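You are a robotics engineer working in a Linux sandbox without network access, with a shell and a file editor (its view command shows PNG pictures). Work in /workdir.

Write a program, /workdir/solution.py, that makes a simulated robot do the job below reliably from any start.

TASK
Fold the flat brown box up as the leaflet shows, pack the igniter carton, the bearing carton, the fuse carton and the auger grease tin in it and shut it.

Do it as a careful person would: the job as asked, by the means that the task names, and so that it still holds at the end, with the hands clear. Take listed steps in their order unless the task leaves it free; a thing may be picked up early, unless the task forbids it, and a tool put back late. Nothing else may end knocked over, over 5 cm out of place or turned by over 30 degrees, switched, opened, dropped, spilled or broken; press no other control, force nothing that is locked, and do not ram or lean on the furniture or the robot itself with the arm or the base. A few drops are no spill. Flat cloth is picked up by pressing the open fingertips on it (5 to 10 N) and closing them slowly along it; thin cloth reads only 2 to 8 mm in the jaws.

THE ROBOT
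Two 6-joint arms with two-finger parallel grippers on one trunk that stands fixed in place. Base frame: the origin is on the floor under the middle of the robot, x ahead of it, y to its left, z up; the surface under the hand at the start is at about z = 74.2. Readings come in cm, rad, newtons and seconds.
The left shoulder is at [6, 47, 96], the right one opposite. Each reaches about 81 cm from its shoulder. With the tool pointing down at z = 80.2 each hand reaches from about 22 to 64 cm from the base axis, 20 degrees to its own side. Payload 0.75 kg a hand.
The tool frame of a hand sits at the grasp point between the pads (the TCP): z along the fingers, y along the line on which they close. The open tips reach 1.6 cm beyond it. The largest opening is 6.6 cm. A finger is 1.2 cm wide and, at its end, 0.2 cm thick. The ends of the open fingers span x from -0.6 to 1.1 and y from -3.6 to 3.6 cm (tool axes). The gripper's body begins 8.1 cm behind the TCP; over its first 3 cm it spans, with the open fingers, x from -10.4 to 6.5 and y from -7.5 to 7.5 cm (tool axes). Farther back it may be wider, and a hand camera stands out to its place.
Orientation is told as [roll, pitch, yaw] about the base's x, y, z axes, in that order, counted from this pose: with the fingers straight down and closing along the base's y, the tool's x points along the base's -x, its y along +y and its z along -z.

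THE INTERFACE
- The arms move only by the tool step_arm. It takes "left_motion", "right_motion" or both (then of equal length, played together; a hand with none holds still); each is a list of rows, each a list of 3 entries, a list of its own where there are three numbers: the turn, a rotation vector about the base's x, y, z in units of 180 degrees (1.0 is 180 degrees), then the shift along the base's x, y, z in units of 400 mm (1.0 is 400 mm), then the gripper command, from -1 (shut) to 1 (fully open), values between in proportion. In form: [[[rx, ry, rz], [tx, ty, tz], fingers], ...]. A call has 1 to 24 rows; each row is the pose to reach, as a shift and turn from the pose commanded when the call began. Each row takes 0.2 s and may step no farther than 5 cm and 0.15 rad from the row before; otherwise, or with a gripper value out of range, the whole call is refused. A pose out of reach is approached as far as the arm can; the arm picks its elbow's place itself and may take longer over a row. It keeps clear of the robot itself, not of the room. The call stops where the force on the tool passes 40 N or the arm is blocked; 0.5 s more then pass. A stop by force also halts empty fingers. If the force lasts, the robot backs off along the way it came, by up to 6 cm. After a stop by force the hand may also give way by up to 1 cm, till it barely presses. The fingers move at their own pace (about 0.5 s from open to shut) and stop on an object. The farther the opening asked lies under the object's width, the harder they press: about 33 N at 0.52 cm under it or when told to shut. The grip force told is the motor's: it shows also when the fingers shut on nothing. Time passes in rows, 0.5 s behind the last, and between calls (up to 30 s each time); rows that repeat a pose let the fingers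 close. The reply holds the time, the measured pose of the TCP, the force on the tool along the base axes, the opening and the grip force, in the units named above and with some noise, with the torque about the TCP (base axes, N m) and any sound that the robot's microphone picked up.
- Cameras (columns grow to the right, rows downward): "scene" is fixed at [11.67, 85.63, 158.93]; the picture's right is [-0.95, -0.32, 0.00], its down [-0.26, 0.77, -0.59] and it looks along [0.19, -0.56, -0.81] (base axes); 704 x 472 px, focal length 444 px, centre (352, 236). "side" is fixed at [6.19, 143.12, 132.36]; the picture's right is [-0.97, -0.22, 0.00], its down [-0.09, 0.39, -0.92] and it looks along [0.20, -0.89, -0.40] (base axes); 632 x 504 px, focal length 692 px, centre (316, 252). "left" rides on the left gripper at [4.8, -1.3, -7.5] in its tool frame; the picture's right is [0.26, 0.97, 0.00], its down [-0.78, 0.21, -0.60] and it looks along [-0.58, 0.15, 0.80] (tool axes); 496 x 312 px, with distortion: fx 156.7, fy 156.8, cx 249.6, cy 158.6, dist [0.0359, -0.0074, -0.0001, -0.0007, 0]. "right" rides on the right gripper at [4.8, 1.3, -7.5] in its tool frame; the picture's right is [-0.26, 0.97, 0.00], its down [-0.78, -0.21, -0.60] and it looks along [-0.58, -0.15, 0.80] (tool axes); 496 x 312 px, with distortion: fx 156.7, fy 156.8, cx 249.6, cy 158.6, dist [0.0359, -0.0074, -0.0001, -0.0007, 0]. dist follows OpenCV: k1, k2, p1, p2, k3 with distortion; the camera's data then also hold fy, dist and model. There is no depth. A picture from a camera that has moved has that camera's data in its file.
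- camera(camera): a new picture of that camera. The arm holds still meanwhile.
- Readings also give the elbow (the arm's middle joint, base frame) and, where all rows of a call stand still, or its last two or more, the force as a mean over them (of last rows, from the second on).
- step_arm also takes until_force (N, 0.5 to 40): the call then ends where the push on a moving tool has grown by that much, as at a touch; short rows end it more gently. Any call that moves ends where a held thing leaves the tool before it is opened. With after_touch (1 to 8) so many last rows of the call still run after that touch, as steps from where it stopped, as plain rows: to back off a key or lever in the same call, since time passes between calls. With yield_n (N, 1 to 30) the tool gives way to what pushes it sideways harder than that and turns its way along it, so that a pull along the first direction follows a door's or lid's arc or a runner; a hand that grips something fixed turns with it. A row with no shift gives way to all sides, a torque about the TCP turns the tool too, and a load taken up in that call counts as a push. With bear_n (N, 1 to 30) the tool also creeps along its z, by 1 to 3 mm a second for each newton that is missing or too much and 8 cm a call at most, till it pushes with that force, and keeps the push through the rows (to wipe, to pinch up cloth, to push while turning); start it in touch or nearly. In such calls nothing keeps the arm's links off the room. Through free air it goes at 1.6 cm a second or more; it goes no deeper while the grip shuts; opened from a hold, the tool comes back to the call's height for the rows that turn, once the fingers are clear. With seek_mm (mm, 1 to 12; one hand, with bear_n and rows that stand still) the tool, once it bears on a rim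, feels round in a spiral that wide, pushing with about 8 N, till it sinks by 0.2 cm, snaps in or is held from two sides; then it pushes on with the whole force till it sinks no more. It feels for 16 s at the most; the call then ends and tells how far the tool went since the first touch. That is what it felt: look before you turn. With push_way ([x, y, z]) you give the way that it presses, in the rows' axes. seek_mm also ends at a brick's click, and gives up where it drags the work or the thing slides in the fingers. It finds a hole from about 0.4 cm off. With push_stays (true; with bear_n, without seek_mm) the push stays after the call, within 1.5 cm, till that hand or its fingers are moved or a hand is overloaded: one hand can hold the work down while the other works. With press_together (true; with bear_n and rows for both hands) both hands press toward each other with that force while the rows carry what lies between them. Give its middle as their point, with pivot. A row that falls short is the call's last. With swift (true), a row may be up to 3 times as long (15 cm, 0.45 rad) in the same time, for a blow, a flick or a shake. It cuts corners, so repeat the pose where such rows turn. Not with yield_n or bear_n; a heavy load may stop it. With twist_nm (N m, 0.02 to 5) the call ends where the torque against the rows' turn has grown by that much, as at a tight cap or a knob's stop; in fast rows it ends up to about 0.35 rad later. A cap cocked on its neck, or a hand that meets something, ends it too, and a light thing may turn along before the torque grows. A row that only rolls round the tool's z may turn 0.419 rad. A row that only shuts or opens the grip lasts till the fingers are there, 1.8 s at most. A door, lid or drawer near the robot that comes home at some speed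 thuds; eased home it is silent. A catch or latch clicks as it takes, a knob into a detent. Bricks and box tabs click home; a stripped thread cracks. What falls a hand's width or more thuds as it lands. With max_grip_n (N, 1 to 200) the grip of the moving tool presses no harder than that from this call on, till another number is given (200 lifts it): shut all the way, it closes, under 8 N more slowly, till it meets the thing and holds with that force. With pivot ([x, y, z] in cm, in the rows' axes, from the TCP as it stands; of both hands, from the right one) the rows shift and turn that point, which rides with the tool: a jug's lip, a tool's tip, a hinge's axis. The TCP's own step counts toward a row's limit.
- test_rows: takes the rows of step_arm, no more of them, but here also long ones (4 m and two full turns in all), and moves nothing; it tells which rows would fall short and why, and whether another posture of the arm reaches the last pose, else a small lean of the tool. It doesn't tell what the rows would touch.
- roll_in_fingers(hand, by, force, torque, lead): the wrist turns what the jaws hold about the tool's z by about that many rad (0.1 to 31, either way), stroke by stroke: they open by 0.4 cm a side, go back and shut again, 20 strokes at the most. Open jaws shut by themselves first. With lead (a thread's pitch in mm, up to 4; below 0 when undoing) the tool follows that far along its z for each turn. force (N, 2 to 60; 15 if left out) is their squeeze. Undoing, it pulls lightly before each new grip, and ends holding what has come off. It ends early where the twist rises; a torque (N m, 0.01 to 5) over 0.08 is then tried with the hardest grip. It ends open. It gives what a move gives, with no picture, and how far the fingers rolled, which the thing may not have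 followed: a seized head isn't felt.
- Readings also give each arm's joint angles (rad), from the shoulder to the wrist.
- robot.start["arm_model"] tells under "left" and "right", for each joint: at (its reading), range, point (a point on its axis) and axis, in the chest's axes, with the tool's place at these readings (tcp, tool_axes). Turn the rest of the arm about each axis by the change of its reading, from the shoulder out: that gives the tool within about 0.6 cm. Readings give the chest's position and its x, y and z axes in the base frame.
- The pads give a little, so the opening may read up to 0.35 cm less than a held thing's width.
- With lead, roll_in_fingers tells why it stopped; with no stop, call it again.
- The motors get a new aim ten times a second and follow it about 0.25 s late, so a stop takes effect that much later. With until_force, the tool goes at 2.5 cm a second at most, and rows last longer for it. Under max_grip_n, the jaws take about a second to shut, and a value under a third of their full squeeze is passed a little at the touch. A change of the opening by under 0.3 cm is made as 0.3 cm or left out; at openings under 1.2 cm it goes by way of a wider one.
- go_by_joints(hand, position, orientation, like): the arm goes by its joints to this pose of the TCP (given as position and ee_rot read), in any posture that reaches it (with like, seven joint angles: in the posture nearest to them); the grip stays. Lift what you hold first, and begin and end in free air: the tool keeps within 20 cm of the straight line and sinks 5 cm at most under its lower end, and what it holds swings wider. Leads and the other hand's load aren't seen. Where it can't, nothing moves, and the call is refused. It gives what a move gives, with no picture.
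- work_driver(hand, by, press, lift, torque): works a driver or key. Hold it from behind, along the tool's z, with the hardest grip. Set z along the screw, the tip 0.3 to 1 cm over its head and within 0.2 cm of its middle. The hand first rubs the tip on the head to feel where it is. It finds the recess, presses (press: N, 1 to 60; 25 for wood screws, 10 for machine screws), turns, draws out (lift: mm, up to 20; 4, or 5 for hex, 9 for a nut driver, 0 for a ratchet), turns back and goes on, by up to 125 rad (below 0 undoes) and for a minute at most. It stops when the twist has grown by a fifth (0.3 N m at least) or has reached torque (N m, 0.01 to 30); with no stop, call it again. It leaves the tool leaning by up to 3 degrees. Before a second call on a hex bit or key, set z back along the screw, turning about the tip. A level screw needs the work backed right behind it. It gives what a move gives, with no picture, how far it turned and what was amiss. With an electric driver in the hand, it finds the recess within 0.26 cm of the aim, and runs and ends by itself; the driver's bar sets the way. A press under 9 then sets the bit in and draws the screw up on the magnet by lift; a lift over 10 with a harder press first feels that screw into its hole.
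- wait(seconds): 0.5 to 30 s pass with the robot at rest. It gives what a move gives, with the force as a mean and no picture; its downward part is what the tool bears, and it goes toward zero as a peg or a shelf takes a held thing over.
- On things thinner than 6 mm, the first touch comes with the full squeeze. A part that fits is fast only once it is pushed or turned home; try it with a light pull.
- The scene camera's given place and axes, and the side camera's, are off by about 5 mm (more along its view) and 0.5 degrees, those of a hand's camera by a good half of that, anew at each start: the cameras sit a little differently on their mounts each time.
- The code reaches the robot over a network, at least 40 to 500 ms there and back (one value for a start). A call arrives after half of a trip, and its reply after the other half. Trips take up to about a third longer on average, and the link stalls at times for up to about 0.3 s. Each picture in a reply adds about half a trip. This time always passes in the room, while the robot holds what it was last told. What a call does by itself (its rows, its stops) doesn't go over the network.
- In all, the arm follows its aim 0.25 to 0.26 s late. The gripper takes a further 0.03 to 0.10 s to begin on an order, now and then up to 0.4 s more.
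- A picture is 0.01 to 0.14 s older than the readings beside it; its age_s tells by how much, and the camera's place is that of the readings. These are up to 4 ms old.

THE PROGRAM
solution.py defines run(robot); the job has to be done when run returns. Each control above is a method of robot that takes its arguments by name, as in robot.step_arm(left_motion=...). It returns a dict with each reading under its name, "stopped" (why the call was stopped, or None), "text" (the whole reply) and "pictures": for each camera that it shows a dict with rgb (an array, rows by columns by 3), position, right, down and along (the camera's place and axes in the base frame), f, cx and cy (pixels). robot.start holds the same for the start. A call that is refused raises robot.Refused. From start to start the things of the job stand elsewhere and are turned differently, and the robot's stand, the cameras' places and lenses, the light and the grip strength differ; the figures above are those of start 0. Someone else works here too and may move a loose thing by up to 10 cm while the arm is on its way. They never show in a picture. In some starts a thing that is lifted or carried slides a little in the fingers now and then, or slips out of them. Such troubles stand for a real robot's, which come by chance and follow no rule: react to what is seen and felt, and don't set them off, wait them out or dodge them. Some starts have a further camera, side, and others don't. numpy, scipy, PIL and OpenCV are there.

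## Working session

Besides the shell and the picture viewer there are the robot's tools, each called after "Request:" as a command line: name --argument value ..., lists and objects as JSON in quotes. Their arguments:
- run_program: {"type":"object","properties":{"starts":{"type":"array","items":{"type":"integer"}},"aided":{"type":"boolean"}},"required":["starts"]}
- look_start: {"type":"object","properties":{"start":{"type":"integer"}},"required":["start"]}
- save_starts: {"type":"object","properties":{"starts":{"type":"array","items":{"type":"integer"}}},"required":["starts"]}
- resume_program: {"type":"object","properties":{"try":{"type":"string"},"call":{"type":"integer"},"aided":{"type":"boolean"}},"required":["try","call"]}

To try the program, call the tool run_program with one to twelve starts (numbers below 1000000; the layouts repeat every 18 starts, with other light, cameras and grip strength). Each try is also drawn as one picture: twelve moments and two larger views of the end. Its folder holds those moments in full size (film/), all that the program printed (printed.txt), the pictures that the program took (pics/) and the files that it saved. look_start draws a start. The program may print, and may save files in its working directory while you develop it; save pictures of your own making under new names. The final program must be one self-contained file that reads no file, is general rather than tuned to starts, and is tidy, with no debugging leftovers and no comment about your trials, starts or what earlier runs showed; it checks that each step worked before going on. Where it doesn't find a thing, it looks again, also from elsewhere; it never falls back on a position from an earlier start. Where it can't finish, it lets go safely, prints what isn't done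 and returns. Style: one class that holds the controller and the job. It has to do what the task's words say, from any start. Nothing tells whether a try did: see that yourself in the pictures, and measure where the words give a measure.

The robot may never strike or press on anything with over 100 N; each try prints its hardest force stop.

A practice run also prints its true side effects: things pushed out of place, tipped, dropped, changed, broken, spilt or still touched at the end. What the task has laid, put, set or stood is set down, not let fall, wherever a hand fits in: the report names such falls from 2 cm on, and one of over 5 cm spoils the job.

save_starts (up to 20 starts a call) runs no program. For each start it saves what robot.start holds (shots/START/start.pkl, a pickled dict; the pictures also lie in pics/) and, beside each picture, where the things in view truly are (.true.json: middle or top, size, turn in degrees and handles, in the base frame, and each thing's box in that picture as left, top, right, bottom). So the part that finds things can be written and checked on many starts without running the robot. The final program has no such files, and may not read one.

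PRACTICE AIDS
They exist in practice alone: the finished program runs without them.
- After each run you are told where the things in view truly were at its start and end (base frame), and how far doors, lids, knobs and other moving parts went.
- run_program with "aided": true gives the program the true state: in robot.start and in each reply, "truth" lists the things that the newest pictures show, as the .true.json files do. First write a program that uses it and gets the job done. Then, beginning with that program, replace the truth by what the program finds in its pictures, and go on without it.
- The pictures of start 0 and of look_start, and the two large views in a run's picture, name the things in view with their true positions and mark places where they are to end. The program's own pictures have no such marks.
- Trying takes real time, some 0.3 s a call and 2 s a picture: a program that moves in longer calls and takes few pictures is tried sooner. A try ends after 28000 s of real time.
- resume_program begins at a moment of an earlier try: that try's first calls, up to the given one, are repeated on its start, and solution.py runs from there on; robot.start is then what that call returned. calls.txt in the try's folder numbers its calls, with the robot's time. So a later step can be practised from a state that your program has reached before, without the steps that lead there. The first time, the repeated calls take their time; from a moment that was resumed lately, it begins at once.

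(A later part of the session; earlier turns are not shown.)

Request:
run_program --starts '[127,130,131,132,133,134,135,136,137,138,139,140]' --aided true

```text
start 127: the program ran to its end; ended at 962 s after 652 calls; force stops 0; side effects: none; picture: runs/083_start127/film.png
truly, at the start (base frame, cm): flat brown box middle [43.3, 11.5, 74.3], turned 9.0 degrees; igniter carton middle [39.8, -28.2, 75.3], turned 156.0 degrees; flat brown box inside top [43.2, 11.7, 74.5], turned 9.0 degrees; bearing carton middle [59.5, -22.8, 75.2], turned 119.0 degrees; fuse carton middle [44.1, -19.2, 75.2], turned -176.0 degrees; auger grease tin middle [36.7, -40.7, 75.3], turned -98.0 degrees; flat brown box left front ear middle [32.8, -2.1, 74.3], turned to -0.0 degrees (shut 90.0, open 0.0); flat brown box left side middle [30.8, 9.5, 74.3], turned to 0.0 degrees (shut 90.0, open 0.0); flat brown box front wall middle [45.2, 0.1, 74.3], turned to -0.0 degrees (shut 90.0, open 0.0); flat brown box wall top middle [45.6, -2.7, 74.3], turned to -0.0 degrees (shut 90.0, open 0.0); flat brown box inner wall middle [46.1, -5.4, 74.3], turned to 0.0 degrees (shut 90.0, open 0.0); flat brown box left back ear middle [28.9, 20.9, 74.3], turned to 0.0 degrees (shut 90.0, open 0.0); flat brown box back wall middle [41.3, 23.0, 74.3], turned to -0.0 degrees (shut 90.0, open 0.0); flat brown box right front ear middle [57.6, 2.0, 74.3], turned to -0.0 degrees (shut 90.0, open 0.0); flat brown box right side middle [55.7, 13.6, 74.3], turned to 0.0 degrees (shut 90.0, open 0.0); flat brown box right back ear middle [53.8, 25.0, 74.3], turned to 0.0 degrees (shut 90.0, open 0.0)
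truly, at the end (base frame, cm): flat brown box middle [34.1, -4.7, 74.3], turned -4.0 degrees; flat brown box inside top [34.1, -4.5, 74.5], turned -4.0 degrees; flat brown box wall top middle [33.4, -13.5, 79.3], turned to 85.1 degrees (shut 90.0, open 0.0); flat brown box front wall middle [33.4, -13.8, 76.8], turned to 89.4 degrees (shut 90.0, open 0.0); flat brown box inner wall middle [33.4, -13.1, 76.9], turned to 94.0 degrees (shut 90.0, open 0.0); flat brown box lid flap middle [33.5, -12.7, 76.6], turned to 85.1 degrees (shut 90.0, open 0.0); flat brown box back wall middle [34.8, 4.6, 76.8], turned to 87.6 degrees (shut 90.0, open 0.0); flat brown box lid middle [34.1, -4.0, 78.9], turned to 94.6 degrees (shut 90.0, open 0.0); flat brown box left side middle [24.0, -3.9, 76.8], turned to 90.3 degrees (shut 90.0, open 0.0); flat brown box right side middle [44.2, -5.4, 76.8], turned to 89.7 degrees (shut 90.0, open 0.0); box leaflet middle [76.7, 14.2, 87.5], turned -83.0 degrees
truly, parts that move: flat brown box left front ear turns from 90 (shut) to 0 (open) degrees: -0 at the start, -45.7 to 157.7 on the way, 89.6 at the end; flat brown box left side turns from 90 (shut) to 0 (open) degrees: 0 at the start, 0 to 151 on the way, 90.3 at the end; flat brown box front wall turns from 90 (shut) to 0 (open) degrees: -0 at the start, -0 to 90.4 on the way, 89.4 at the end; flat brown box wall top turns from 90 (shut) to 0 (open) degrees: -0 at the start, -0 to 97.6 on the way, 85.1 at the end; flat brown box inner wall turns from 90 (shut) to 0 (open) degrees: 0 at the start, 0 to 110.1 on the way, 94 at the end; flat brown box left back ear turns from 90 (shut) to 0 (open) degrees: 0 at the start, -45.6 to 163.1 on the way, 89.5 at the end; flat brown box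 back wall turns from 90 (shut) to 0 (open) degrees: -0 at the start, -0.4 to 90.5 on the way, 87.6 at the end; flat brown box right front ear turns from 90 (shut) to 0 (open) degrees: -0 at the start, -35 to 157.8 on the way, 89.6 at the end

start 130: the program ran to its end; ended at 1140 s after 647 calls; force stops 0; side effects: none; picture: runs/083_start130/film.png
truly, at the start (base frame, cm): flat brown box middle [36.3, 9.4, 74.3], turned 3.0 degrees; igniter carton middle [39.6, -16.9, 75.3], turned -72.0 degrees; flat brown box inside top [36.3, 9.5, 74.5], turned 3.0 degrees; bearing carton middle [51.0, -24.7, 75.2], turned 140.0 degrees; fuse carton middle [36.7, -28.7, 75.2], turned -78.0 degrees; auger grease tin middle [53.1, -12.4, 75.3], turned -42.0 degrees; flat brown box left side middle [23.7, 8.6, 74.3], turned to 0.0 degrees (shut 90.0, open 0.0); flat brown box left front ear middle [24.5, -3.1, 74.3], turned to -0.0 degrees (shut 90.0, open 0.0); flat brown box front wall middle [37.0, -2.3, 74.3], turned to -0.0 degrees (shut 90.0, open 0.0); flat brown box wall top middle [37.2, -5.0, 74.3], turned to -0.0 degrees (shut 90.0, open 0.0); flat brown box inner wall middle [37.4, -7.8, 74.3], turned to 0.0 degrees (shut 90.0, open 0.0); flat brown box left back ear middle [23.1, 20.2, 74.3], turned to 0.0 degrees (shut 90.0, open 0.0); flat brown box back wall middle [35.7, 21.0, 74.3], turned to -0.0 degrees (shut 90.0, open 0.0); flat brown box right side middle [48.9, 10.1, 74.3], turned to 0.0 degrees (shut 90.0, open 0.0); flat brown box right front ear middle [49.6, -1.6, 74.3], turned to -0.0 degrees (shut 90.0, open 0.0); flat brown box right back ear middle [48.2, 21.7, 74.3], turned to 0.0 degrees (shut 90.0, open 0.0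)
truly, at the end (base frame, cm): flat brown box middle [34.1, -4.4, 74.3], turned -3.0 degrees; flat brown box inside top [34.1, -4.3, 74.5], turned -3.0 degrees; flat brown box wall top middle [33.6, -13.3, 79.3], turned to 85.4 degrees (shut 90.0, open 0.0); flat brown box front wall middle [33.6, -13.6, 76.8], turned to 89.4 degrees (shut 90.0, open 0.0); flat brown box inner wall middle [33.7, -12.9, 76.9], turned to 93.7 degrees (shut 90.0, open 0.0); flat brown box lid flap middle [33.7, -12.4, 76.6], turned to 85.2 degrees (shut 90.0, open 0.0); flat brown box back wall middle [34.6, 4.8, 76.8], turned to 87.6 degrees (shut 90.0, open 0.0); flat brown box lid middle [34.2, -3.7, 78.9], turned to 94.6 degrees (shut 90.0, open 0.0); flat brown box left side middle [24.0, -3.9, 76.8], turned to 90.7 degrees (shut 90.0, open 0.0); flat brown box right side middle [44.2, -5.0, 76.8], turned to 90.3 degrees (shut 90.0, open 0.0); box leaflet middle [76.3, 11.2, 87.5], turned -80.0 degrees
truly, parts that move: flat brown box left side turns from 90 (shut) to 0 (open) degrees: 0 at the start, 0 to 151.1 on the way, 90.7 at the end; flat brown box left front ear turns from 90 (shut) to 0 (open) degrees: -0 at the start, -46.5 to 159.4 on the way, 89.6 at the end; flat brown box front wall turns from 90 (shut) to 0 (open) degrees: -0 at the start, -0 to 90.5 on the way, 89.4 at the end; flat brown box wall top turns from 90 (shut) to 0 (open) degrees: -0 at the start, -0 to 97.4 on the way, 85.4 at the end; flat brown box inner wall turns from 90 (shut) to 0 (open) degrees: 0 at the start, 0 to 110.5 on the way, 93.7 at the end; flat brown box left back ear turns from 90 (shut) to 0 (open) degrees: 0 at the start, -46.4 to 162.4 on the way, 90 at the end; flat brown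 box back wall turns from 90 (shut) to 0 (open) degrees: -0 at the start, -0.6 to 90.5 on the way, 87.6 at the end; flat brown box right side turns from 90 (shut) to 0 (open) degrees: 0 at the start, 0 to 147.2 on the way, 90.3 at the end

start 131: the program ran to its end; ended at 1168 s after 720 calls; force stops 0; side effects: none; picture: runs/083_start131/film.png
truly, at the start (base frame, cm): flat brown box middle [47.6, 28.1, 74.3], turned 20.0 degrees; igniter carton middle [39.0, -0.2, 75.3], turned 118.0 degrees; flat brown box inside top [47.6, 28.2, 74.5], turned 20.0 degrees; bearing carton middle [51.8, -13.1, 75.2], turned 29.0 degrees; fuse carton middle [27.9, -6.9, 75.2], turned 99.0 degrees; auger grease tin middle [50.7, -1.7, 75.3], turned -59.0 degrees; flat brown box left side middle [35.8, 23.8, 74.3], turned to 0.0 degrees (shut 90.0, open 0.0); flat brown box back wall middle [43.7, 39.0, 74.3], turned to -0.0 degrees (shut 90.0, open 0.0); flat brown box left back ear middle [31.9, 34.7, 74.3], turned to 0.0 degrees (shut 90.0, open 0.0); flat brown box front wall middle [51.6, 17.1, 74.3], turned to -0.0 degrees (shut 90.0, open 0.0); flat brown box left front ear middle [39.8, 12.7, 74.3], turned to -0.0 degrees (shut 90.0, open 0.0); flat brown box wall top middle [52.5, 14.5, 74.3], turned to -0.0 degrees (shut 90.0, open 0.0); flat brown box right side middle [59.5, 32.3, 74.3], turned to 0.0 degrees (shut 90.0, open 0.0); flat brown box right back ear middle [55.6, 43.2, 74.3], turned to 0.0 degrees (shut 90.0, open 0.0); flat brown box inner wall middle [53.5, 11.9, 74.3], turned to 0.0 degrees (shut 90.0, open 0.0); flat brown box lid middle [39.9, 49.4, 74.3], turned to 0.0 degrees (shut 90.0, open 0.0)
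truly, at the end (base frame, cm): flat brown box middle [34.2, -5.0, 74.3], turned -4.0 degrees; flat brown box inside top [34.2, -4.8, 74.5], turned -4.0 degrees; flat brown box wall top middle [33.6, -13.8, 79.3], turned to 86.2 degrees (shut 90.0, open 0.0); flat brown box front wall middle [33.6, -14.2, 76.8], turned to 89.4 degrees (shut 90.0, open 0.0); flat brown box inner wall middle [33.6, -13.4, 76.9], turned to 92.9 degrees (shut 90.0, open 0.0); flat brown box lid flap middle [33.6, -13.0, 76.6], turned to 85.1 degrees (shut 90.0, open 0.0); flat brown box back wall middle [34.8, 4.3, 76.8], turned to 87.6 degrees (shut 90.0, open 0.0); flat brown box lid middle [34.2, -4.3, 78.9], turned to 94.6 degrees (shut 90.0, open 0.0); flat brown box left lid wing middle [24.7, -3.9, 77.0], turned to 96.2 degrees (shut 90.0, open 0.0); flat brown box left side middle [24.1, -4.3, 76.8], turned to 90.8 degrees (shut 90.0, open 0.0); flat brown box right side middle [44.3, -5.6, 76.8], turned to 90.2 degrees (shut 90.0, open 0.0)
truly, parts that move: flat brown box left side turns from 90 (shut) to 0 (open) degrees: 0 at the start, 0 to 149.3 on the way, 90.8 at the end; flat brown box back wall turns from 90 (shut) to 0 (open) degrees: -0 at the start, -0.6 to 90.5 on the way, 87.6 at the end; flat brown box left back ear turns from 90 (shut) to 0 (open) degrees: 0 at the start, -39.1 to 163.4 on the way, 89.5 at the end; flat brown box front wall turns from 90 (shut) to 0 (open) degrees: -0 at the start, -0 to 90.2 on the way, 89.4 at the end; flat brown box left front ear turns from 90 (shut) to 0 (open) degrees: -0 at the start, -39.1 to 157.2 on the way, 89.6 at the end; flat brown box wall top turns from 90 (shut) to 0 (open) degrees: -0 at the start, -0 to 97.7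 on the way, 86.2 at the end; flat brown box right side turns from 90 (shut) to 0 (open) degrees: 0 at the start, 0 to 145.5 on the way, 90.2 at the end; flat brown box right back ear turns from 90 (shut) to 0 (open) degrees: 0 at the start, -25.9 to 164.1 on the way, 89.5 at the end

start 132: the program ran to its end; ended at 966 s after 661 calls; force stops 0; side effects: none; picture: runs/083_start132/film.png
truly, at the start (base frame, cm): flat brown box middle [38.7, 18.2, 74.3], turned -11.0 degrees; igniter carton middle [28.8, -9.0, 75.3], turned -131.0 degrees; flat brown box inside top [38.7, 18.4, 74.5], turned -11.0 degrees; bearing carton middle [54.3, -9.2, 75.2], turned 97.0 degrees; fuse carton middle [47.2, -16.6, 75.2], turned 105.0 degrees; auger grease tin middle [45.0, -8.5, 75.3], turned 15.0 degrees; flat brown box front wall middle [36.6, 6.8, 74.3], turned to -0.0 degrees (shut 90.0, open 0.0); flat brown box left side middle [26.3, 20.5, 74.3], turned to 0.0 degrees (shut 90.0, open 0.0); flat brown box back wall middle [40.8, 29.6, 74.3], turned to -0.0 degrees (shut 90.0, open 0.0); flat brown box right side middle [51.1, 15.9, 74.3], turned to 0.0 degrees (shut 90.0, open 0.0); flat brown box wall top middle [36.0, 4.0, 74.3], turned to -0.0 degrees (shut 90.0, open 0.0); flat brown box inner wall middle [35.5, 1.3, 74.3], turned to 0.0 degrees (shut 90.0, open 0.0); flat brown box left front ear middle [24.1, 9.0, 74.3], turned to -0.0 degrees (shut 90.0, open 0.0); flat brown box left back ear middle [28.4, 31.9, 74.3], turned to 0.0 degrees (shut 90.0, open 0.0); flat brown box right front ear middle [48.9, 4.3, 74.3], turned to -0.0 degrees (shut 90.0, open 0.0); flat brown box right back ear middle [53.2, 27.3, 74.3], turned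 to 0.0 degrees (shut 90.0, open 0.0)
truly, at the end (base frame, cm): flat brown box inside top [34.1, -4.2, 74.5], turned -3.0 degrees; flat brown box wall top middle [33.6, -13.2, 79.3], turned to 86.4 degrees (shut 90.0, open 0.0); flat brown box front wall middle [33.6, -13.6, 76.8], turned to 89.4 degrees (shut 90.0, open 0.0); flat brown box inner wall middle [33.6, -12.8, 76.9], turned to 92.7 degrees (shut 90.0, open 0.0); flat brown box lid flap middle [33.7, -12.4, 76.6], turned to 85.1 degrees (shut 90.0, open 0.0); flat brown box back wall middle [34.6, 4.9, 76.8], turned to 87.6 degrees (shut 90.0, open 0.0); flat brown box lid middle [34.2, -3.7, 78.9], turned to 94.6 degrees (shut 90.0, open 0.0); flat brown box left side middle [24.0, -3.8, 76.8], turned to 91.3 degrees (shut 90.0, open 0.0); flat brown box right side middle [44.3, -5.0, 76.8], turned to 90.1 degrees (shut 90.0, open 0.0); box leaflet middle [69.4, 24.2, 87.5], turned -100.0 degrees
truly, parts that move: flat brown box front wall turns from 90 (shut) to 0 (open) degrees: -0 at the start, -0.1 to 90 on the way, 89.4 at the end; flat brown box left side turns from 90 (shut) to 0 (open) degrees: 0 at the start, 0 to 152.3 on the way, 91.3 at the end; flat brown box back wall turns from 90 (shut) to 0 (open) degrees: -0 at the start, -0.5 to 90.5 on the way, 87.6 at the end; flat brown box right side turns from 90 (shut) to 0 (open) degrees: 0 at the start, 0 to 146.9 on the way, 90.1 at the end; flat brown box wall top turns from 90 (shut) to 0 (open) degrees: -0 at the start, -0 to 97.5 on the way, 86.4 at the end; flat brown box inner wall turns from 90 (shut) to 0 (open) degrees: 0 at the start, 0 to 110.7 on the way, 92.7 at the end; flat brown box left front ear turns from 90 (shut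) to 0 (open) degrees: -0 at the start, -50.8 to 157 on the way, 89.6 at the end; flat brown box left back ear turns from 90 (shut) to 0 (open) degrees: 0 at the start, -50.7 to 163.5 on the way, 90 at the end

start 133: the program ran to its end; ended at 964 s after 693 calls; force stops 0; side effects: none; picture: runs/083_start133/film.png
truly, at the start (base frame, cm): flat brown box middle [30.8, 24.1, 74.3], turned 9.0 degrees; igniter carton middle [30.9, -3.2, 75.3], turned -84.0 degrees; flat brown box inside top [30.7, 24.2, 74.5], turned 9.0 degrees; bearing carton middle [33.1, -21.1, 75.2], turned -47.0 degrees; fuse carton middle [42.0, -1.7, 75.2], turned 94.0 degrees; auger grease tin middle [39.0, -10.4, 75.3], turned 59.0 degrees; flat brown box right side middle [43.2, 26.1, 74.3], turned to 0.0 degrees (shut 90.0, open 0.0); box leaflet middle [62.1, 31.1, 87.5], turned -88.0 degrees; flat brown box inner wall middle [33.6, 7.1, 74.3], turned to 0.0 degrees (shut 90.0, open 0.0); flat brown box right back ear middle [41.3, 37.5, 74.3], turned to 0.0 degrees (shut 90.0, open 0.0); flat brown box wall top middle [33.1, 9.8, 74.3], turned to -0.0 degrees (shut 90.0, open 0.0); flat brown box back wall middle [28.9, 35.5, 74.3], turned to -0.0 degrees (shut 90.0, open 0.0); flat brown box right front ear middle [45.1, 14.5, 74.3], turned to -0.0 degrees (shut 90.0, open 0.0); flat brown box front wall middle [32.7, 12.6, 74.3], turned to -0.0 degrees (shut 90.0, open 0.0); flat brown box right lid wing middle [38.4, 48.7, 74.3], turned to 0.0 degrees (shut 90.0, open 0.0); flat brown box left front ear middle [20.3, 10.4, 74.3], turned to -0.0 degrees (shut 90.0, open 0.0)
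truly, at the end (base frame, cm): flat brown box inside top [34.6, -4.0, 74.5], turned -3.0 degrees; flat brown box wall top middle [34.1, -13.0, 79.3], turned to 80.7 degrees (shut 90.0, open 0.0); flat brown box front wall middle [34.1, -13.3, 76.8], turned to 89.5 degrees (shut 90.0, open 0.0); flat brown box inner wall middle [34.2, -12.6, 77.0], turned to 98.4 degrees (shut 90.0, open 0.0); flat brown box lid flap middle [34.2, -12.2, 76.6], turned to 85.1 degrees (shut 90.0, open 0.0); flat brown box back wall middle [35.1, 5.1, 76.8], turned to 87.6 degrees (shut 90.0, open 0.0); flat brown box lid middle [34.6, -3.4, 78.9], turned to 94.6 degrees (shut 90.0, open 0.0); flat brown box left side middle [24.5, -3.6, 76.8], turned to 90.3 degrees (shut 90.0, open 0.0); flat brown box right lid wing middle [44.2, -4.2, 77.0], turned to 93.7 degrees (shut 90.0, open 0.0); flat brown box right side middle [44.7, -4.7, 76.8], turned to 90.0 degrees (shut 90.0, open 0.0); box leaflet middle [62.2, 31.1, 87.5], turned -88.0 degrees
truly, parts that move: flat brown box right side turns from 90 (shut) to 0 (open) degrees: 0 at the start, 0 to 149.2 on the way, 90 at the end; flat brown box inner wall turns from 90 (shut) to 0 (open) degrees: 0 at the start, 0 to 109.5 on the way, 98.4 at the end; flat brown box right back ear turns from 90 (shut) to 0 (open) degrees: 0 at the start, -37.8 to 165 on the way, 90 at the end; flat brown box wall top turns from 90 (shut) to 0 (open) degrees: -0 at the start, -0 to 97.4 on the way, 80.7 at the end; flat brown box back wall turns from 90 (shut) to 0 (open) degrees: -0 at the start, -1.4 to 90.5 on the way, 87.6 at the end; flat brown box right front ear turns from 90 (shut) to 0 (open) degrees: -0 at the start, -37.8 to 155.3 on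 the way, 89.6 at the end; flat brown box front wall turns from 90 (shut) to 0 (open) degrees: -0 at the start, -0.5 to 90 on the way, 89.5 at the end; flat brown box right lid wing turns from 90 (shut) to 0 (open) degrees: 0 at the start, 0 to 172 on the way, 93.7 at the end

start 134: the program ran to its end; ended at 865 s after 638 calls; force stops 0; side effects: none; picture: runs/083_start134/film.png
truly, at the start (base frame, cm): flat brown box middle [28.5, 28.2, 74.3], turned 4.0 degrees; igniter carton middle [29.8, -0.2, 75.3], turned 6.0 degrees; flat brown box inside top [28.5, 28.4, 74.5], turned 4.0 degrees; bearing carton middle [24.4, -9.7, 75.2], turned -98.0 degrees; fuse carton middle [40.3, -20.4, 75.2], turned -111.0 degrees; auger grease tin middle [44.3, 0.4, 75.3], turned 168.0 degrees; flat brown box inner wall middle [29.8, 11.1, 74.3], turned to 0.0 degrees (shut 90.0, open 0.0); flat brown box wall top middle [29.6, 13.8, 74.3], turned to -0.0 degrees (shut 90.0, open 0.0); flat brown box right side middle [41.1, 29.2, 74.3], turned to 0.0 degrees (shut 90.0, open 0.0); flat brown box front wall middle [29.4, 16.6, 74.3], turned to -0.0 degrees (shut 90.0, open 0.0); flat brown box right front ear middle [42.0, 17.5, 74.3], turned to -0.0 degrees (shut 90.0, open 0.0); flat brown box back wall middle [27.6, 39.8, 74.3], turned to -0.0 degrees (shut 90.0, open 0.0); flat brown box right back ear middle [40.1, 40.7, 74.3], turned to 0.0 degrees (shut 90.0, open 0.0); flat brown box left side middle [15.9, 27.2, 74.3], turned to 0.0 degrees (shut 90.0, open 0.0); flat brown box left front ear middle [16.8, 15.5, 74.3], turned to -0.0 degrees (shut 90.0, open 0.0); box leaflet middle [64.6, 27.3, 87.5], turned -103.0 degrees
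truly, at the end (base frame, cm): flat brown box middle [34.7, -5.3, 74.3], turned -4.0 degrees; flat brown box inside top [34.7, -5.1, 74.5], turned -4.0 degrees; flat brown box wall top middle [34.0, -14.1, 79.3], turned to 83.6 degrees (shut 90.0, open 0.0); flat brown box front wall middle [34.0, -14.4, 76.8], turned to 89.5 degrees (shut 90.0, open 0.0); flat brown box inner wall middle [34.0, -13.7, 76.9], turned to 95.6 degrees (shut 90.0, open 0.0); flat brown box lid flap middle [34.1, -13.2, 76.6], turned to 85.1 degrees (shut 90.0, open 0.0); flat brown box back wall middle [35.4, 4.0, 76.8], turned to 87.6 degrees (shut 90.0, open 0.0); flat brown box lid middle [34.7, -4.6, 78.9], turned to 94.6 degrees (shut 90.0, open 0.0); flat brown box left side middle [24.6, -4.5, 76.8], turned to 91.1 degrees (shut 90.0, open 0.0); flat brown box right side middle [44.8, -6.0, 76.8], turned to 89.9 degrees (shut 90.0, open 0.0); box leaflet middle [64.8, 27.3, 87.5], turned -103.0 degrees
truly, parts that move: flat brown box inner wall turns from 90 (shut) to 0 (open) degrees: 0 at the start, 0 to 110.3 on the way, 95.6 at the end; flat brown box wall top turns from 90 (shut) to 0 (open) degrees: -0 at the start, -0 to 97.4 on the way, 83.6 at the end; flat brown box right side turns from 90 (shut) to 0 (open) degrees: 0 at the start, 0 to 146.2 on the way, 89.9 at the end; flat brown box front wall turns from 90 (shut) to 0 (open) degrees: -0 at the start, -0 to 90 on the way, 89.5 at the end; flat brown box right front ear turns from 90 (shut) to 0 (open) degrees: -0 at the start, -27.9 to 157.5 on the way, 89.6 at the end; flat brown box back wall turns from 90 (shut) to 0 (open) degrees: -0 at the start, -1.1 to 90.5 on the way, 87.6 at the end; flat brown box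 right back ear turns from 90 (shut) to 0 (open) degrees: 0 at the start, -27.9 to 165.4 on the way, 90 at the end; flat brown box left side turns from 90 (shut) to 0 (open) degrees: 0 at the start, 0 to 150.8 on the way, 91.1 at the end

start 135: the program ran to its end; ended at 1204 s after 679 calls; force stops 0; side effects: none; picture: runs/083_start135/film.png
truly, at the start (base frame, cm): flat brown box middle [28.5, 15.0, 74.3], turned 23.0 degrees; igniter carton middle [35.4, -37.2, 75.3], turned 180.0 degrees; flat brown box inside top [28.4, 15.2, 74.5], turned 23.0 degrees; bearing carton middle [21.9, -25.7, 75.2], turned -153.0 degrees; fuse carton middle [43.8, -10.2, 75.2], turned 83.0 degrees; auger grease tin middle [25.2, -14.2, 75.3], turned -73.0 degrees; flat brown box front wall middle [33.0, 4.3, 74.3], turned to -0.0 degrees (shut 90.0, open 0.0); flat brown box wall top middle [34.0, 1.7, 74.3], turned to -0.0 degrees (shut 90.0, open 0.0); flat brown box left front ear middle [21.4, -0.7, 74.3], turned to -0.0 degrees (shut 90.0, open 0.0); flat brown box inner wall middle [35.1, -0.8, 74.3], turned to -0.0 degrees (shut 90.0, open 0.0); flat brown box left side middle [16.8, 10.2, 74.3], turned to 0.0 degrees (shut 90.0, open 0.0); flat brown box right front ear middle [44.6, 9.0, 74.3], turned to -0.0 degrees (shut 90.0, open 0.0); flat brown box right side middle [40.1, 19.9, 74.3], turned to 0.0 degrees (shut 90.0, open 0.0); flat brown box back wall middle [24.0, 25.8, 74.3], turned to -0.0 degrees (shut 90.0, open 0.0); flat brown box right back ear middle [35.7, 30.5, 74.3], turned to 0.0 degrees (shut 90.0, open 0.0); box leaflet middle [60.7, 19.2, 87.5], turned -87.0 degrees
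truly, at the end (base frame, cm): flat brown box inside top [33.8, -5.0, 74.5], turned -3.0 degrees; flat brown box wall top middle [33.4, -14.0, 79.3], turned to 82.7 degrees (shut 90.0, open 0.0); flat brown box front wall middle [33.4, -14.4, 76.8], turned to 89.5 degrees (shut 90.0, open 0.0); flat brown box inner wall middle [33.4, -13.6, 76.9], turned to 96.4 degrees (shut 90.0, open 0.0); flat brown box lid flap middle [33.4, -13.2, 76.6], turned to 85.2 degrees (shut 90.0, open 0.0); flat brown box back wall middle [34.2, 4.1, 76.8], turned to 87.6 degrees (shut 90.0, open 0.0); flat brown box lid middle [33.8, -4.5, 78.9], turned to 94.6 degrees (shut 90.0, open 0.0); flat brown box left lid wing middle [24.4, -4.3, 77.0], turned to 99.4 degrees (shut 90.0, open 0.0); flat brown box left side middle [23.7, -4.7, 76.8], turned to 90.2 degrees (shut 90.0, open 0.0); flat brown box right lid wing middle [43.4, -5.2, 77.0], turned to 94.8 degrees (shut 90.0, open 0.0); flat brown box right side middle [43.9, -5.7, 76.8], turned to 90.2 degrees (shut 90.0, open 0.0); box leaflet middle [60.8, 19.2, 87.5], turned -87.0 degrees
truly, parts that move: flat brown box front wall turns from 90 (shut) to 0 (open) degrees: -0 at the start, -0.9 to 90 on the way, 89.5 at the end; flat brown box wall top turns from 90 (shut) to 0 (open) degrees: -0 at the start, -0 to 97.5 on the way, 82.7 at the end; flat brown box left front ear turns from 90 (shut) to 0 (open) degrees: -0 at the start, -46.8 to 157.6 on the way, 89.6 at the end; flat brown box inner wall turns from 90 (shut) to 0 (open) degrees: -0 at the start, -0 to 110.2 on the way, 96.4 at the end; flat brown box left side turns from 90 (shut) to 0 (open) degrees: 0 at the start, 0 to 151.4 on the way, 90.2 at the end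; flat brown box right front ear turns from 90 (shut) to 0 (open) degrees: -0 at the start, -31.6 to 157.4 on the way, 89.6 at the end; flat brown box right side turns from 90 (shut) to 0 (open) degrees: 0 at the start, 0 to 147.6 on the way, 90.2 at the end; flat brown box back wall turns from 90 (shut) to 0 (open) degrees: -0 at the start, -0.4 to 90.5 on the way, 87.6 at the end

start 136: the program ran to its end; ended at 1115 s after 664 calls; force stops 0; side effects: none; picture: runs/083_start136/film.png
truly, at the start (base frame, cm): flat brown box middle [38.1, 10.4, 74.3], turned 0.0 degrees; igniter carton middle [33.0, -20.9, 75.3], turned 33.0 degrees; flat brown box inside top [38.1, 10.6, 74.5], turned 0.0 degrees; bearing carton middle [33.4, -35.6, 75.2], turned -99.0 degrees; fuse carton middle [44.6, -30.0, 75.2], turned -36.0 degrees; auger grease tin middle [56.9, -8.2, 75.3], turned -125.0 degrees; flat brown box front wall middle [38.2, -1.2, 74.3], turned to -0.0 degrees (shut 90.0, open 0.0); flat brown box left side middle [25.5, 10.3, 74.3], turned to 0.0 degrees (shut 90.0, open 0.0); flat brown box wall top middle [38.2, -4.0, 74.3], turned to -0.0 degrees (shut 90.0, open 0.0); flat brown box left front ear middle [25.6, -1.4, 74.3], turned to -0.0 degrees (shut 90.0, open 0.0); flat brown box inner wall middle [38.2, -6.7, 74.3], turned to 0.0 degrees (shut 90.0, open 0.0); flat brown box back wall middle [38.0, 22.0, 74.3], turned to -0.0 degrees (shut 90.0, open 0.0); flat brown box right side middle [50.7, 10.5, 74.3], turned to 0.0 degrees (shut 90.0, open 0.0); flat brown box left back ear middle [25.5, 21.9, 74.3], turned to 0.0 degrees (shut 90.0, open 0.0); flat brown box right front ear middle [50.8, -1.3, 74.3],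 turned to -0.0 degrees (shut 90.0, open 0.0); flat brown box right back ear middle [50.6, 22.1, 74.3], turned to 0.0 degrees (shut 90.0, open 0.0)
truly, at the end (base frame, cm): flat brown box inside top [33.9, -4.2, 74.5], turned -3.0 degrees; flat brown box wall top middle [33.4, -13.2, 79.3], turned to 86.5 degrees (shut 90.0, open 0.0); flat brown box front wall middle [33.4, -13.5, 76.8], turned to 89.4 degrees (shut 90.0, open 0.0); flat brown box inner wall middle [33.4, -12.8, 76.9], turned to 92.7 degrees (shut 90.0, open 0.0); flat brown box lid flap middle [33.5, -12.3, 76.6], turned to 85.1 degrees (shut 90.0, open 0.0); flat brown box back wall middle [34.4, 4.9, 76.8], turned to 87.6 degrees (shut 90.0, open 0.0); flat brown box lid middle [33.9, -3.6, 78.9], turned to 94.6 degrees (shut 90.0, open 0.0); flat brown box left side middle [23.8, -3.8, 76.8], turned to 90.7 degrees (shut 90.0, open 0.0); flat brown box right side middle [44.0, -4.9, 76.8], turned to 89.9 degrees (shut 90.0, open 0.0); box leaflet middle [65.6, 20.1, 87.5], turned -85.0 degrees
truly, parts that move: flat brown box front wall turns from 90 (shut) to 0 (open) degrees: -0 at the start, -0.3 to 90 on the way, 89.4 at the end; flat brown box left side turns from 90 (shut) to 0 (open) degrees: 0 at the start, 0 to 150.5 on the way, 90.7 at the end; flat brown box wall top turns from 90 (shut) to 0 (open) degrees: -0 at the start, -0 to 97.4 on the way, 86.5 at the end; flat brown box left front ear turns from 90 (shut) to 0 (open) degrees: -0 at the start, -44.2 to 158.4 on the way, 89.6 at the end; flat brown box inner wall turns from 90 (shut) to 0 (open) degrees: 0 at the start, 0 to 109.8 on the way, 92.7 at the end; flat brown box back wall turns from 90 (shut) to 0 (open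) degrees: -0 at the start, -0.5 to 90.5 on the way, 87.6 at the end; flat brown box right side turns from 90 (shut) to 0 (open) degrees: 0 at the start, 0 to 145.8 on the way, 89.9 at the end; flat brown box left back ear turns from 90 (shut) to 0 (open) degrees: 0 at the start, -44.2 to 162.8 on the way, 90 at the end

start 137: the program ran to its end; ended at 1045 s after 651 calls; force stops 0; side effects: none; picture: runs/083_start137/film.png
truly, at the start (base frame, cm): flat brown box middle [34.3, 12.0, 74.3], turned 9.0 degrees; igniter carton middle [41.0, -10.7, 75.3], turned 24.0 degrees; flat brown box inside top [34.2, 12.2, 74.5], turned 9.0 degrees; bearing carton middle [46.8, -24.1, 75.2], turned 48.0 degrees; fuse carton middle [57.3, -8.2, 75.2], turned 66.0 degrees; auger grease tin middle [32.9, -19.4, 75.3], turned -171.0 degrees; flat brown box front wall middle [36.1, 0.6, 74.3], turned to -0.0 degrees (shut 90.0, open 0.0); flat brown box left side middle [21.8, 10.1, 74.3], turned to 0.0 degrees (shut 90.0, open 0.0); flat brown box back wall middle [32.4, 23.5, 74.3], turned to -0.0 degrees (shut 90.0, open 0.0); flat brown box right side middle [46.7, 14.0, 74.3], turned to 0.0 degrees (shut 90.0, open 0.0); flat brown box wall top middle [36.5, -2.2, 74.3], turned to -0.0 degrees (shut 90.0, open 0.0); flat brown box inner wall middle [36.9, -4.9, 74.3], turned to 0.0 degrees (shut 90.0, open 0.0); flat brown box left front ear middle [23.6, -1.5, 74.3], turned to -0.0 degrees (shut 90.0, open 0.0); flat brown box right front ear middle [48.5, 2.4, 74.3], turned to -0.0 degrees (shut 90.0, open 0.0); flat brown box left back ear middle [20.0, 21.5, 74.3], turned to 0.0 degrees (shut 90.0, open 0.0); flat brown box right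 back ear middle [44.9, 25.4, 74.3], turned to 0.0 degrees (shut 90.0, open 0.0)
truly, at the end (base frame, cm): flat brown box middle [34.4, -5.0, 74.3], turned -3.0 degrees; flat brown box inside top [34.5, -4.8, 74.5], turned -3.0 degrees; flat brown box wall top middle [34.0, -13.8, 79.3], turned to 84.3 degrees (shut 90.0, open 0.0); flat brown box front wall middle [34.0, -14.2, 76.8], turned to 89.4 degrees (shut 90.0, open 0.0); flat brown box inner wall middle [34.0, -13.5, 76.9], turned to 94.9 degrees (shut 90.0, open 0.0); flat brown box lid flap middle [34.0, -13.0, 76.6], turned to 85.1 degrees (shut 90.0, open 0.0); flat brown box back wall middle [34.9, 4.2, 76.8], turned to 87.6 degrees (shut 90.0, open 0.0); flat brown box lid middle [34.5, -4.3, 78.9], turned to 94.6 degrees (shut 90.0, open 0.0); flat brown box left side middle [24.3, -4.5, 76.8], turned to 90.5 degrees (shut 90.0, open 0.0); flat brown box right side middle [44.6, -5.5, 76.8], turned to 90.3 degrees (shut 90.0, open 0.0); box leaflet middle [69.3, 26.0, 87.5], turned -97.0 degrees
truly, parts that move: flat brown box front wall turns from 90 (shut) to 0 (open) degrees: -0 at the start, -1 to 90 on the way, 89.4 at the end; flat brown box left side turns from 90 (shut) to 0 (open) degrees: 0 at the start, 0 to 150.2 on the way, 90.5 at the end; flat brown box back wall turns from 90 (shut) to 0 (open) degrees: -0 at the start, -1 to 90.5 on the way, 87.6 at the end; flat brown box right side turns from 90 (shut) to 0 (open) degrees: 0 at the start, 0 to 147.1 on the way, 90.3 at the end; flat brown box wall top turns from 90 (shut) to 0 (open) degrees: -0 at the start, -0 to 97.4 on the way, 84.3 at the end; flat brown box inner wall turns from 90 (shut) to 0 (open) degrees: 0 at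 the start, 0 to 110.6 on the way, 94.9 at the end; flat brown box left front ear turns from 90 (shut) to 0 (open) degrees: -0 at the start, -42.9 to 157.5 on the way, 89.6 at the end; flat brown box right front ear turns from 90 (shut) to 0 (open) degrees: -0 at the start, -29.4 to 156.9 on the way, 89.6 at the end

start 138: the program ran to its end; ended at 99 s after 52 calls; force stops 0; side effects: none; picture: runs/083_start138/film.png
truly, at the start (base frame, cm): flat brown box middle [40.1, 10.2, 74.3], turned 23.0 degrees; igniter carton middle [37.2, -23.3, 75.3], turned -79.0 degrees; flat brown box inside top [40.0, 10.4, 74.5], turned 23.0 degrees; bearing carton middle [52.7, -25.2, 75.2], turned -90.0 degrees; fuse carton middle [48.3, -16.1, 75.2], turned 92.0 degrees; auger grease tin middle [49.2, -38.7, 75.3], turned -178.0 degrees; flat brown box left side middle [28.5, 5.3, 74.3], turned to 0.0 degrees (shut 90.0, open 0.0); flat brown box left back ear middle [23.9, 15.9, 74.3], turned to 0.0 degrees (shut 90.0, open 0.0); flat brown box left front ear middle [33.1, -5.5, 74.3], turned to -0.0 degrees (shut 90.0, open 0.0); flat brown box back wall middle [35.5, 20.9, 74.3], turned to -0.0 degrees (shut 90.0, open 0.0); flat brown box front wall middle [44.6, -0.4, 74.3], turned to -0.0 degrees (shut 90.0, open 0.0); flat brown box inner wall middle [46.8, -5.5, 74.3], turned to -0.0 degrees (shut 90.0, open 0.0); flat brown box left lid wing middle [20.3, 26.9, 74.3], turned to 0.0 degrees (shut 90.0, open 0.0); flat brown box wall top middle [45.7, -3.0, 74.3], turned to -0.0 degrees (shut 90.0, open 0.0); flat brown box lid middle [31.1, 31.1, 74.3], turned to -0.0 degrees (shut 90.0, open 0.0); flat brown box right side middle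 [51.7, 15.2, 74.3], turned to 0.0 degrees (shut 90.0, open 0.0)
truly, at the end (base frame, cm): flat brown box middle [40.1, 10.2, 74.3], turned 23.0 degrees; igniter carton middle [30.3, -23.1, 75.3], turned -1.0 degrees; flat brown box inside top [40.0, 10.4, 74.5], turned 23.0 degrees; bearing carton middle [52.7, -25.2, 75.2], turned -90.0 degrees; fuse carton middle [31.0, -28.1, 76.1], turned 172.0 degrees; auger grease tin middle [49.2, -38.7, 75.3], turned -178.0 degrees; flat brown box left side middle [28.5, 5.3, 74.3], turned to 0.0 degrees (shut 90.0, open 0.0); flat brown box left front ear middle [33.1, -5.5, 74.3], turned to -0.0 degrees (shut 90.0, open 0.0); flat brown box front wall middle [44.6, -0.4, 74.3], turned to -0.0 degrees (shut 90.0, open 0.0); flat brown box wall top middle [45.7, -3.0, 74.3], turned to -0.0 degrees (shut 90.0, open 0.0); flat brown box inner wall middle [46.8, -5.5, 74.3], turned to -0.0 degrees (shut 90.0, open 0.0); flat brown box left back ear middle [23.9, 15.9, 74.3], turned to 0.0 degrees (shut 90.0, open 0.0); flat brown box back wall middle [35.5, 20.9, 74.3], turned to -0.0 degrees (shut 90.0, open 0.0); flat brown box lid middle [31.1, 31.1, 74.3], turned to -0.0 degrees (shut 90.0, open 0.0); flat brown box left lid wing middle [20.3, 26.9, 74.3], turned to 0.0 degrees (shut 90.0, open 0.0); flat brown box right side middle [51.7, 15.2, 74.3], turned to 0.0 degrees (shut 90.0, open 0.0)
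truly, parts that move: flat brown box left side turns from 90 (shut) to 0 (open) degrees: 0 at the start, 0 to 0 on the way, 0 at the end; flat brown box left back ear turns from 90 (shut) to 0 (open) degrees: 0 at the start, 0 to 0 on the way, 0 at the end; flat brown box left front ear turns from 90 (shut) to 0 (open) degrees: -0 at the start, -0 to -0 on the way, -0 at the end; flat brown box back wall turns from 90 (shut) to 0 (open) degrees: -0 at the start, -0 to -0 on the way, -0 at the end; flat brown box front wall turns from 90 (shut) to 0 (open) degrees: -0 at the start, -0 to -0 on the way, -0 at the end; flat brown box inner wall turns from 90 (shut) to 0 (open) degrees: -0 at the start, -0 to -0 on the way, -0 at the end; flat brown box left lid wing turns from 90 (shut) to 0 (open) degrees: 0 at the start, 0 to 0 on the way, 0 at the end; flat brown box wall top turns from 90 (shut) to 0 (open) degrees: -0 at the start, -0 to -0 on the way, -0 at the end

start 139: the program ran to its end; ended at 1038 s after 658 calls; force stops 0; side effects: none; picture: runs/083_start139/film.png
truly, at the start (base frame, cm): flat brown box middle [44.7, 22.0, 74.3], turned -12.0 degrees; igniter carton middle [28.3, -7.6, 75.3], turned 7.0 degrees; flat brown box inside top [44.7, 22.2, 74.5], turned -12.0 degrees; bearing carton middle [38.4, -11.9, 75.2], turned 160.0 degrees; fuse carton middle [40.4, -22.1, 75.2], turned 9.0 degrees; auger grease tin middle [48.5, -3.1, 75.3], turned 100.0 degrees; flat brown box left front ear middle [29.9, 13.1, 74.3], turned to -0.0 degrees (shut 90.0, open 0.0); flat brown box left side middle [32.3, 24.6, 74.3], turned to 0.0 degrees (shut 90.0, open 0.0); flat brown box front wall middle [42.3, 10.6, 74.3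], turned to -0.0 degrees (shut 90.0, open 0.0); flat brown box wall top middle [41.7, 7.9, 74.3], turned to -0.0 degrees (shut 90.0, open 0.0); flat brown box inner wall middle [41.2, 5.2, 74.3], turned to 0.0 degrees (shut 90.0, open 0.0); flat brown box left back ear middle [34.7, 35.9, 74.3], turned to 0.0 degrees (shut 90.0, open 0.0); flat brown box right front ear middle [54.6, 7.9, 74.3], turned to -0.0 degrees (shut 90.0, open 0.0); flat brown box back wall middle [47.1, 33.4, 74.3], turned to -0.0 degrees (shut 90.0, open 0.0); flat brown box right side middle [57.0, 19.4, 74.3], turned to 0.0 degrees (shut 90.0, open 0.0); flat brown box right back ear middle [59.4, 30.8, 74.3], turned to 0.0 degrees (shut 90.0, open 0.0)
truly, at the end (base frame, cm): flat brown box middle [34.6, -4.6, 74.3], turned -3.0 degrees; flat brown box inside top [34.6, -4.4, 74.5], turned -3.0 degrees; flat brown box wall top middle [34.1, -13.4, 79.3], turned to 84.5 degrees (shut 90.0, open 0.0); flat brown box front wall middle [34.0, -13.7, 76.8], turned to 89.4 degrees (shut 90.0, open 0.0); flat brown box inner wall middle [34.1, -13.0, 76.9], turned to 94.6 degrees (shut 90.0, open 0.0); flat brown box lid flap middle [34.1, -12.6, 76.6], turned to 85.1 degrees (shut 90.0, open 0.0); flat brown box back wall middle [35.1, 4.7, 76.8], turned to 87.6 degrees (shut 90.0, open 0.0); flat brown box lid middle [34.6, -3.9, 78.9], turned to 94.6 degrees (shut 90.0, open 0.0); flat brown box left lid wing middle [25.1, -3.5, 77.0], turned to 94.2 degrees (shut 90.0, open 0.0); flat brown box left side middle [24.5, -3.9, 76.8], turned to 90.2 degrees (shut 90.0, open 0.0); flat brown box right side middle [44.7, -5.2, 76.8], turned to 90.1 degrees (shut 90.0, open 0.0); box leaflet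 middle [74.0, 23.0, 87.5], turned -90.0 degrees
truly, parts that move: flat brown box left front ear turns from 90 (shut) to 0 (open) degrees: -0 at the start, -28.1 to 157.6 on the way, 89.6 at the end; flat brown box left side turns from 90 (shut) to 0 (open) degrees: 0 at the start, 0 to 146.8 on the way, 90.2 at the end; flat brown box front wall turns from 90 (shut) to 0 (open) degrees: -0 at the start, -0 to 90 on the way, 89.4 at the end; flat brown box wall top turns from 90 (shut) to 0 (open) degrees: -0 at the start, -0 to 97.4 on the way, 84.5 at the end; flat brown box inner wall turns from 90 (shut) to 0 (open) degrees: 0 at the start, 0 to 109.9 on the way, 94.6 at the end; flat brown box left back ear turns from 90 (shut) to 0 (open) degrees: 0 at the start, -28 to 162.5 on the way, 89.5 at the end; flat brown box right front ear turns from 90 (shut) to 0 (open) degrees: -0 at the start, -29 to 158.2 on the way, 89.6 at the end; flat brown box back wall turns from 90 (shut) to 0 (open) degrees: -0 at the start, -0.7 to 90.5 on the way, 87.6 at the end

start 140: the program ran to its end; ended at 930 s after 678 calls; force stops 0; side effects: none; picture: runs/083_start140/film.png
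truly, at the start (base frame, cm): flat brown box middle [33.8, 18.7, 74.3], turned -8.0 degrees; igniter carton middle [28.4, -12.2, 75.3], turned 178.0 degrees; flat brown box inside top [33.8, 18.9, 74.5], turned -8.0 degrees; bearing carton middle [46.9, -18.8, 75.2], turned 10.0 degrees; fuse carton middle [31.9, -29.4, 75.2], turned 56.0 degrees; auger grease tin middle [42.3, -9.3, 75.3], turned 148.0 degrees; flat brown box front wall middle [32.1, 7.2, 74.3], turned to -0.0 degrees (shut 90.0, open 0.0); flat brown box wall top middle [31.7, 4.5, 74.3], turned to -0.0 degrees (shut 90.0, open 0.0); flat brown box inner wall middle [31.3, 1.8, 74.3], turned to 0.0 degrees (shut 90.0, open 0.0); flat brown box right front ear middle [44.6, 5.3, 74.3], turned to -0.0 degrees (shut 90.0, open 0.0); flat brown box left front ear middle [19.6, 9.0, 74.3], turned to -0.0 degrees (shut 90.0, open 0.0); flat brown box right side middle [46.3, 16.9, 74.3], turned to 0.0 degrees (shut 90.0, open 0.0); flat brown box left side middle [21.3, 20.6, 74.3], turned to 0.0 degrees (shut 90.0, open 0.0); flat brown box back wall middle [35.5, 30.2, 74.3], turned to -0.0 degrees (shut 90.0, open 0.0); box leaflet middle [60.8, 16.9, 87.5], turned -92.0 degrees; flat brown box right back ear middle [48.0, 28.3, 74.3], turned to 0.0 degrees (shut 90.0, open 0.0)
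truly, at the end (base frame, cm): flat brown box inside top [34.3, -3.7, 74.5], turned -4.0 degrees; flat brown box wall top middle [33.6, -12.7, 79.3], turned to 81.6 degrees (shut 90.0, open 0.0); flat brown box front wall middle [33.6, -13.0, 76.8], turned to 89.5 degrees (shut 90.0, open 0.0); flat brown box inner wall middle [33.6, -12.3, 76.9], turned to 97.5 degrees (shut 90.0, open 0.0); flat brown box lid flap middle [33.7, -11.8, 76.6], turned to 85.2 degrees (shut 90.0, open 0.0); flat brown box back wall middle [35.0, 5.4, 76.8], turned to 87.6 degrees (shut 90.0, open 0.0); flat brown box lid middle [34.3, -3.1, 78.9], turned to 94.6 degrees (shut 90.0, open 0.0); flat brown box left side middle [24.2, -3.1, 76.8], turned to 90.9 degrees (shut 90.0, open 0.0); flat brown box right lid wing middle [43.8, -4.1, 77.0], turned to 94.0 degrees (shut 90.0, open 0.0); flat brown box right side middle [44.4, -4.6, 76.8], turned to 90.2 degrees (shut 90.0, open 0.0); box leaflet middle [61.0, 17.0, 87.5], turned -92.0 degrees
truly, parts that move: flat brown box front wall turns from 90 (shut) to 0 (open) degrees: -0 at the start, -0.3 to 90 on the way, 89.5 at the end; flat brown box wall top turns from 90 (shut) to 0 (open) degrees: -0 at the start, -0 to 97.5 on the way, 81.6 at the end; flat brown box inner wall turns from 90 (shut) to 0 (open) degrees: 0 at the start, -0.1 to 110.1 on the way, 97.5 at the end; flat brown box right front ear turns from 90 (shut) to 0 (open) degrees: -0 at the start, -28.6 to 157.5 on the way, 89.6 at the end; flat brown box left front ear turns from 90 (shut) to 0 (open) degrees: -0 at the start, -57.3 to 157 on the way, 89.6 at the end; flat brown box right side turns from 90 (shut) to 0 (open) degrees: 0 at the start, 0 to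 146.9 on the way, 90.2 at the end; flat brown box left side turns from 90 (shut) to 0 (open) degrees: 0 at the start, 0 to 154.4 on the way, 90.9 at the end; flat brown box back wall turns from 90 (shut) to 0 (open) degrees: -0 at the start, -0.7 to 90.5 on the way, 87.6 at the end
```

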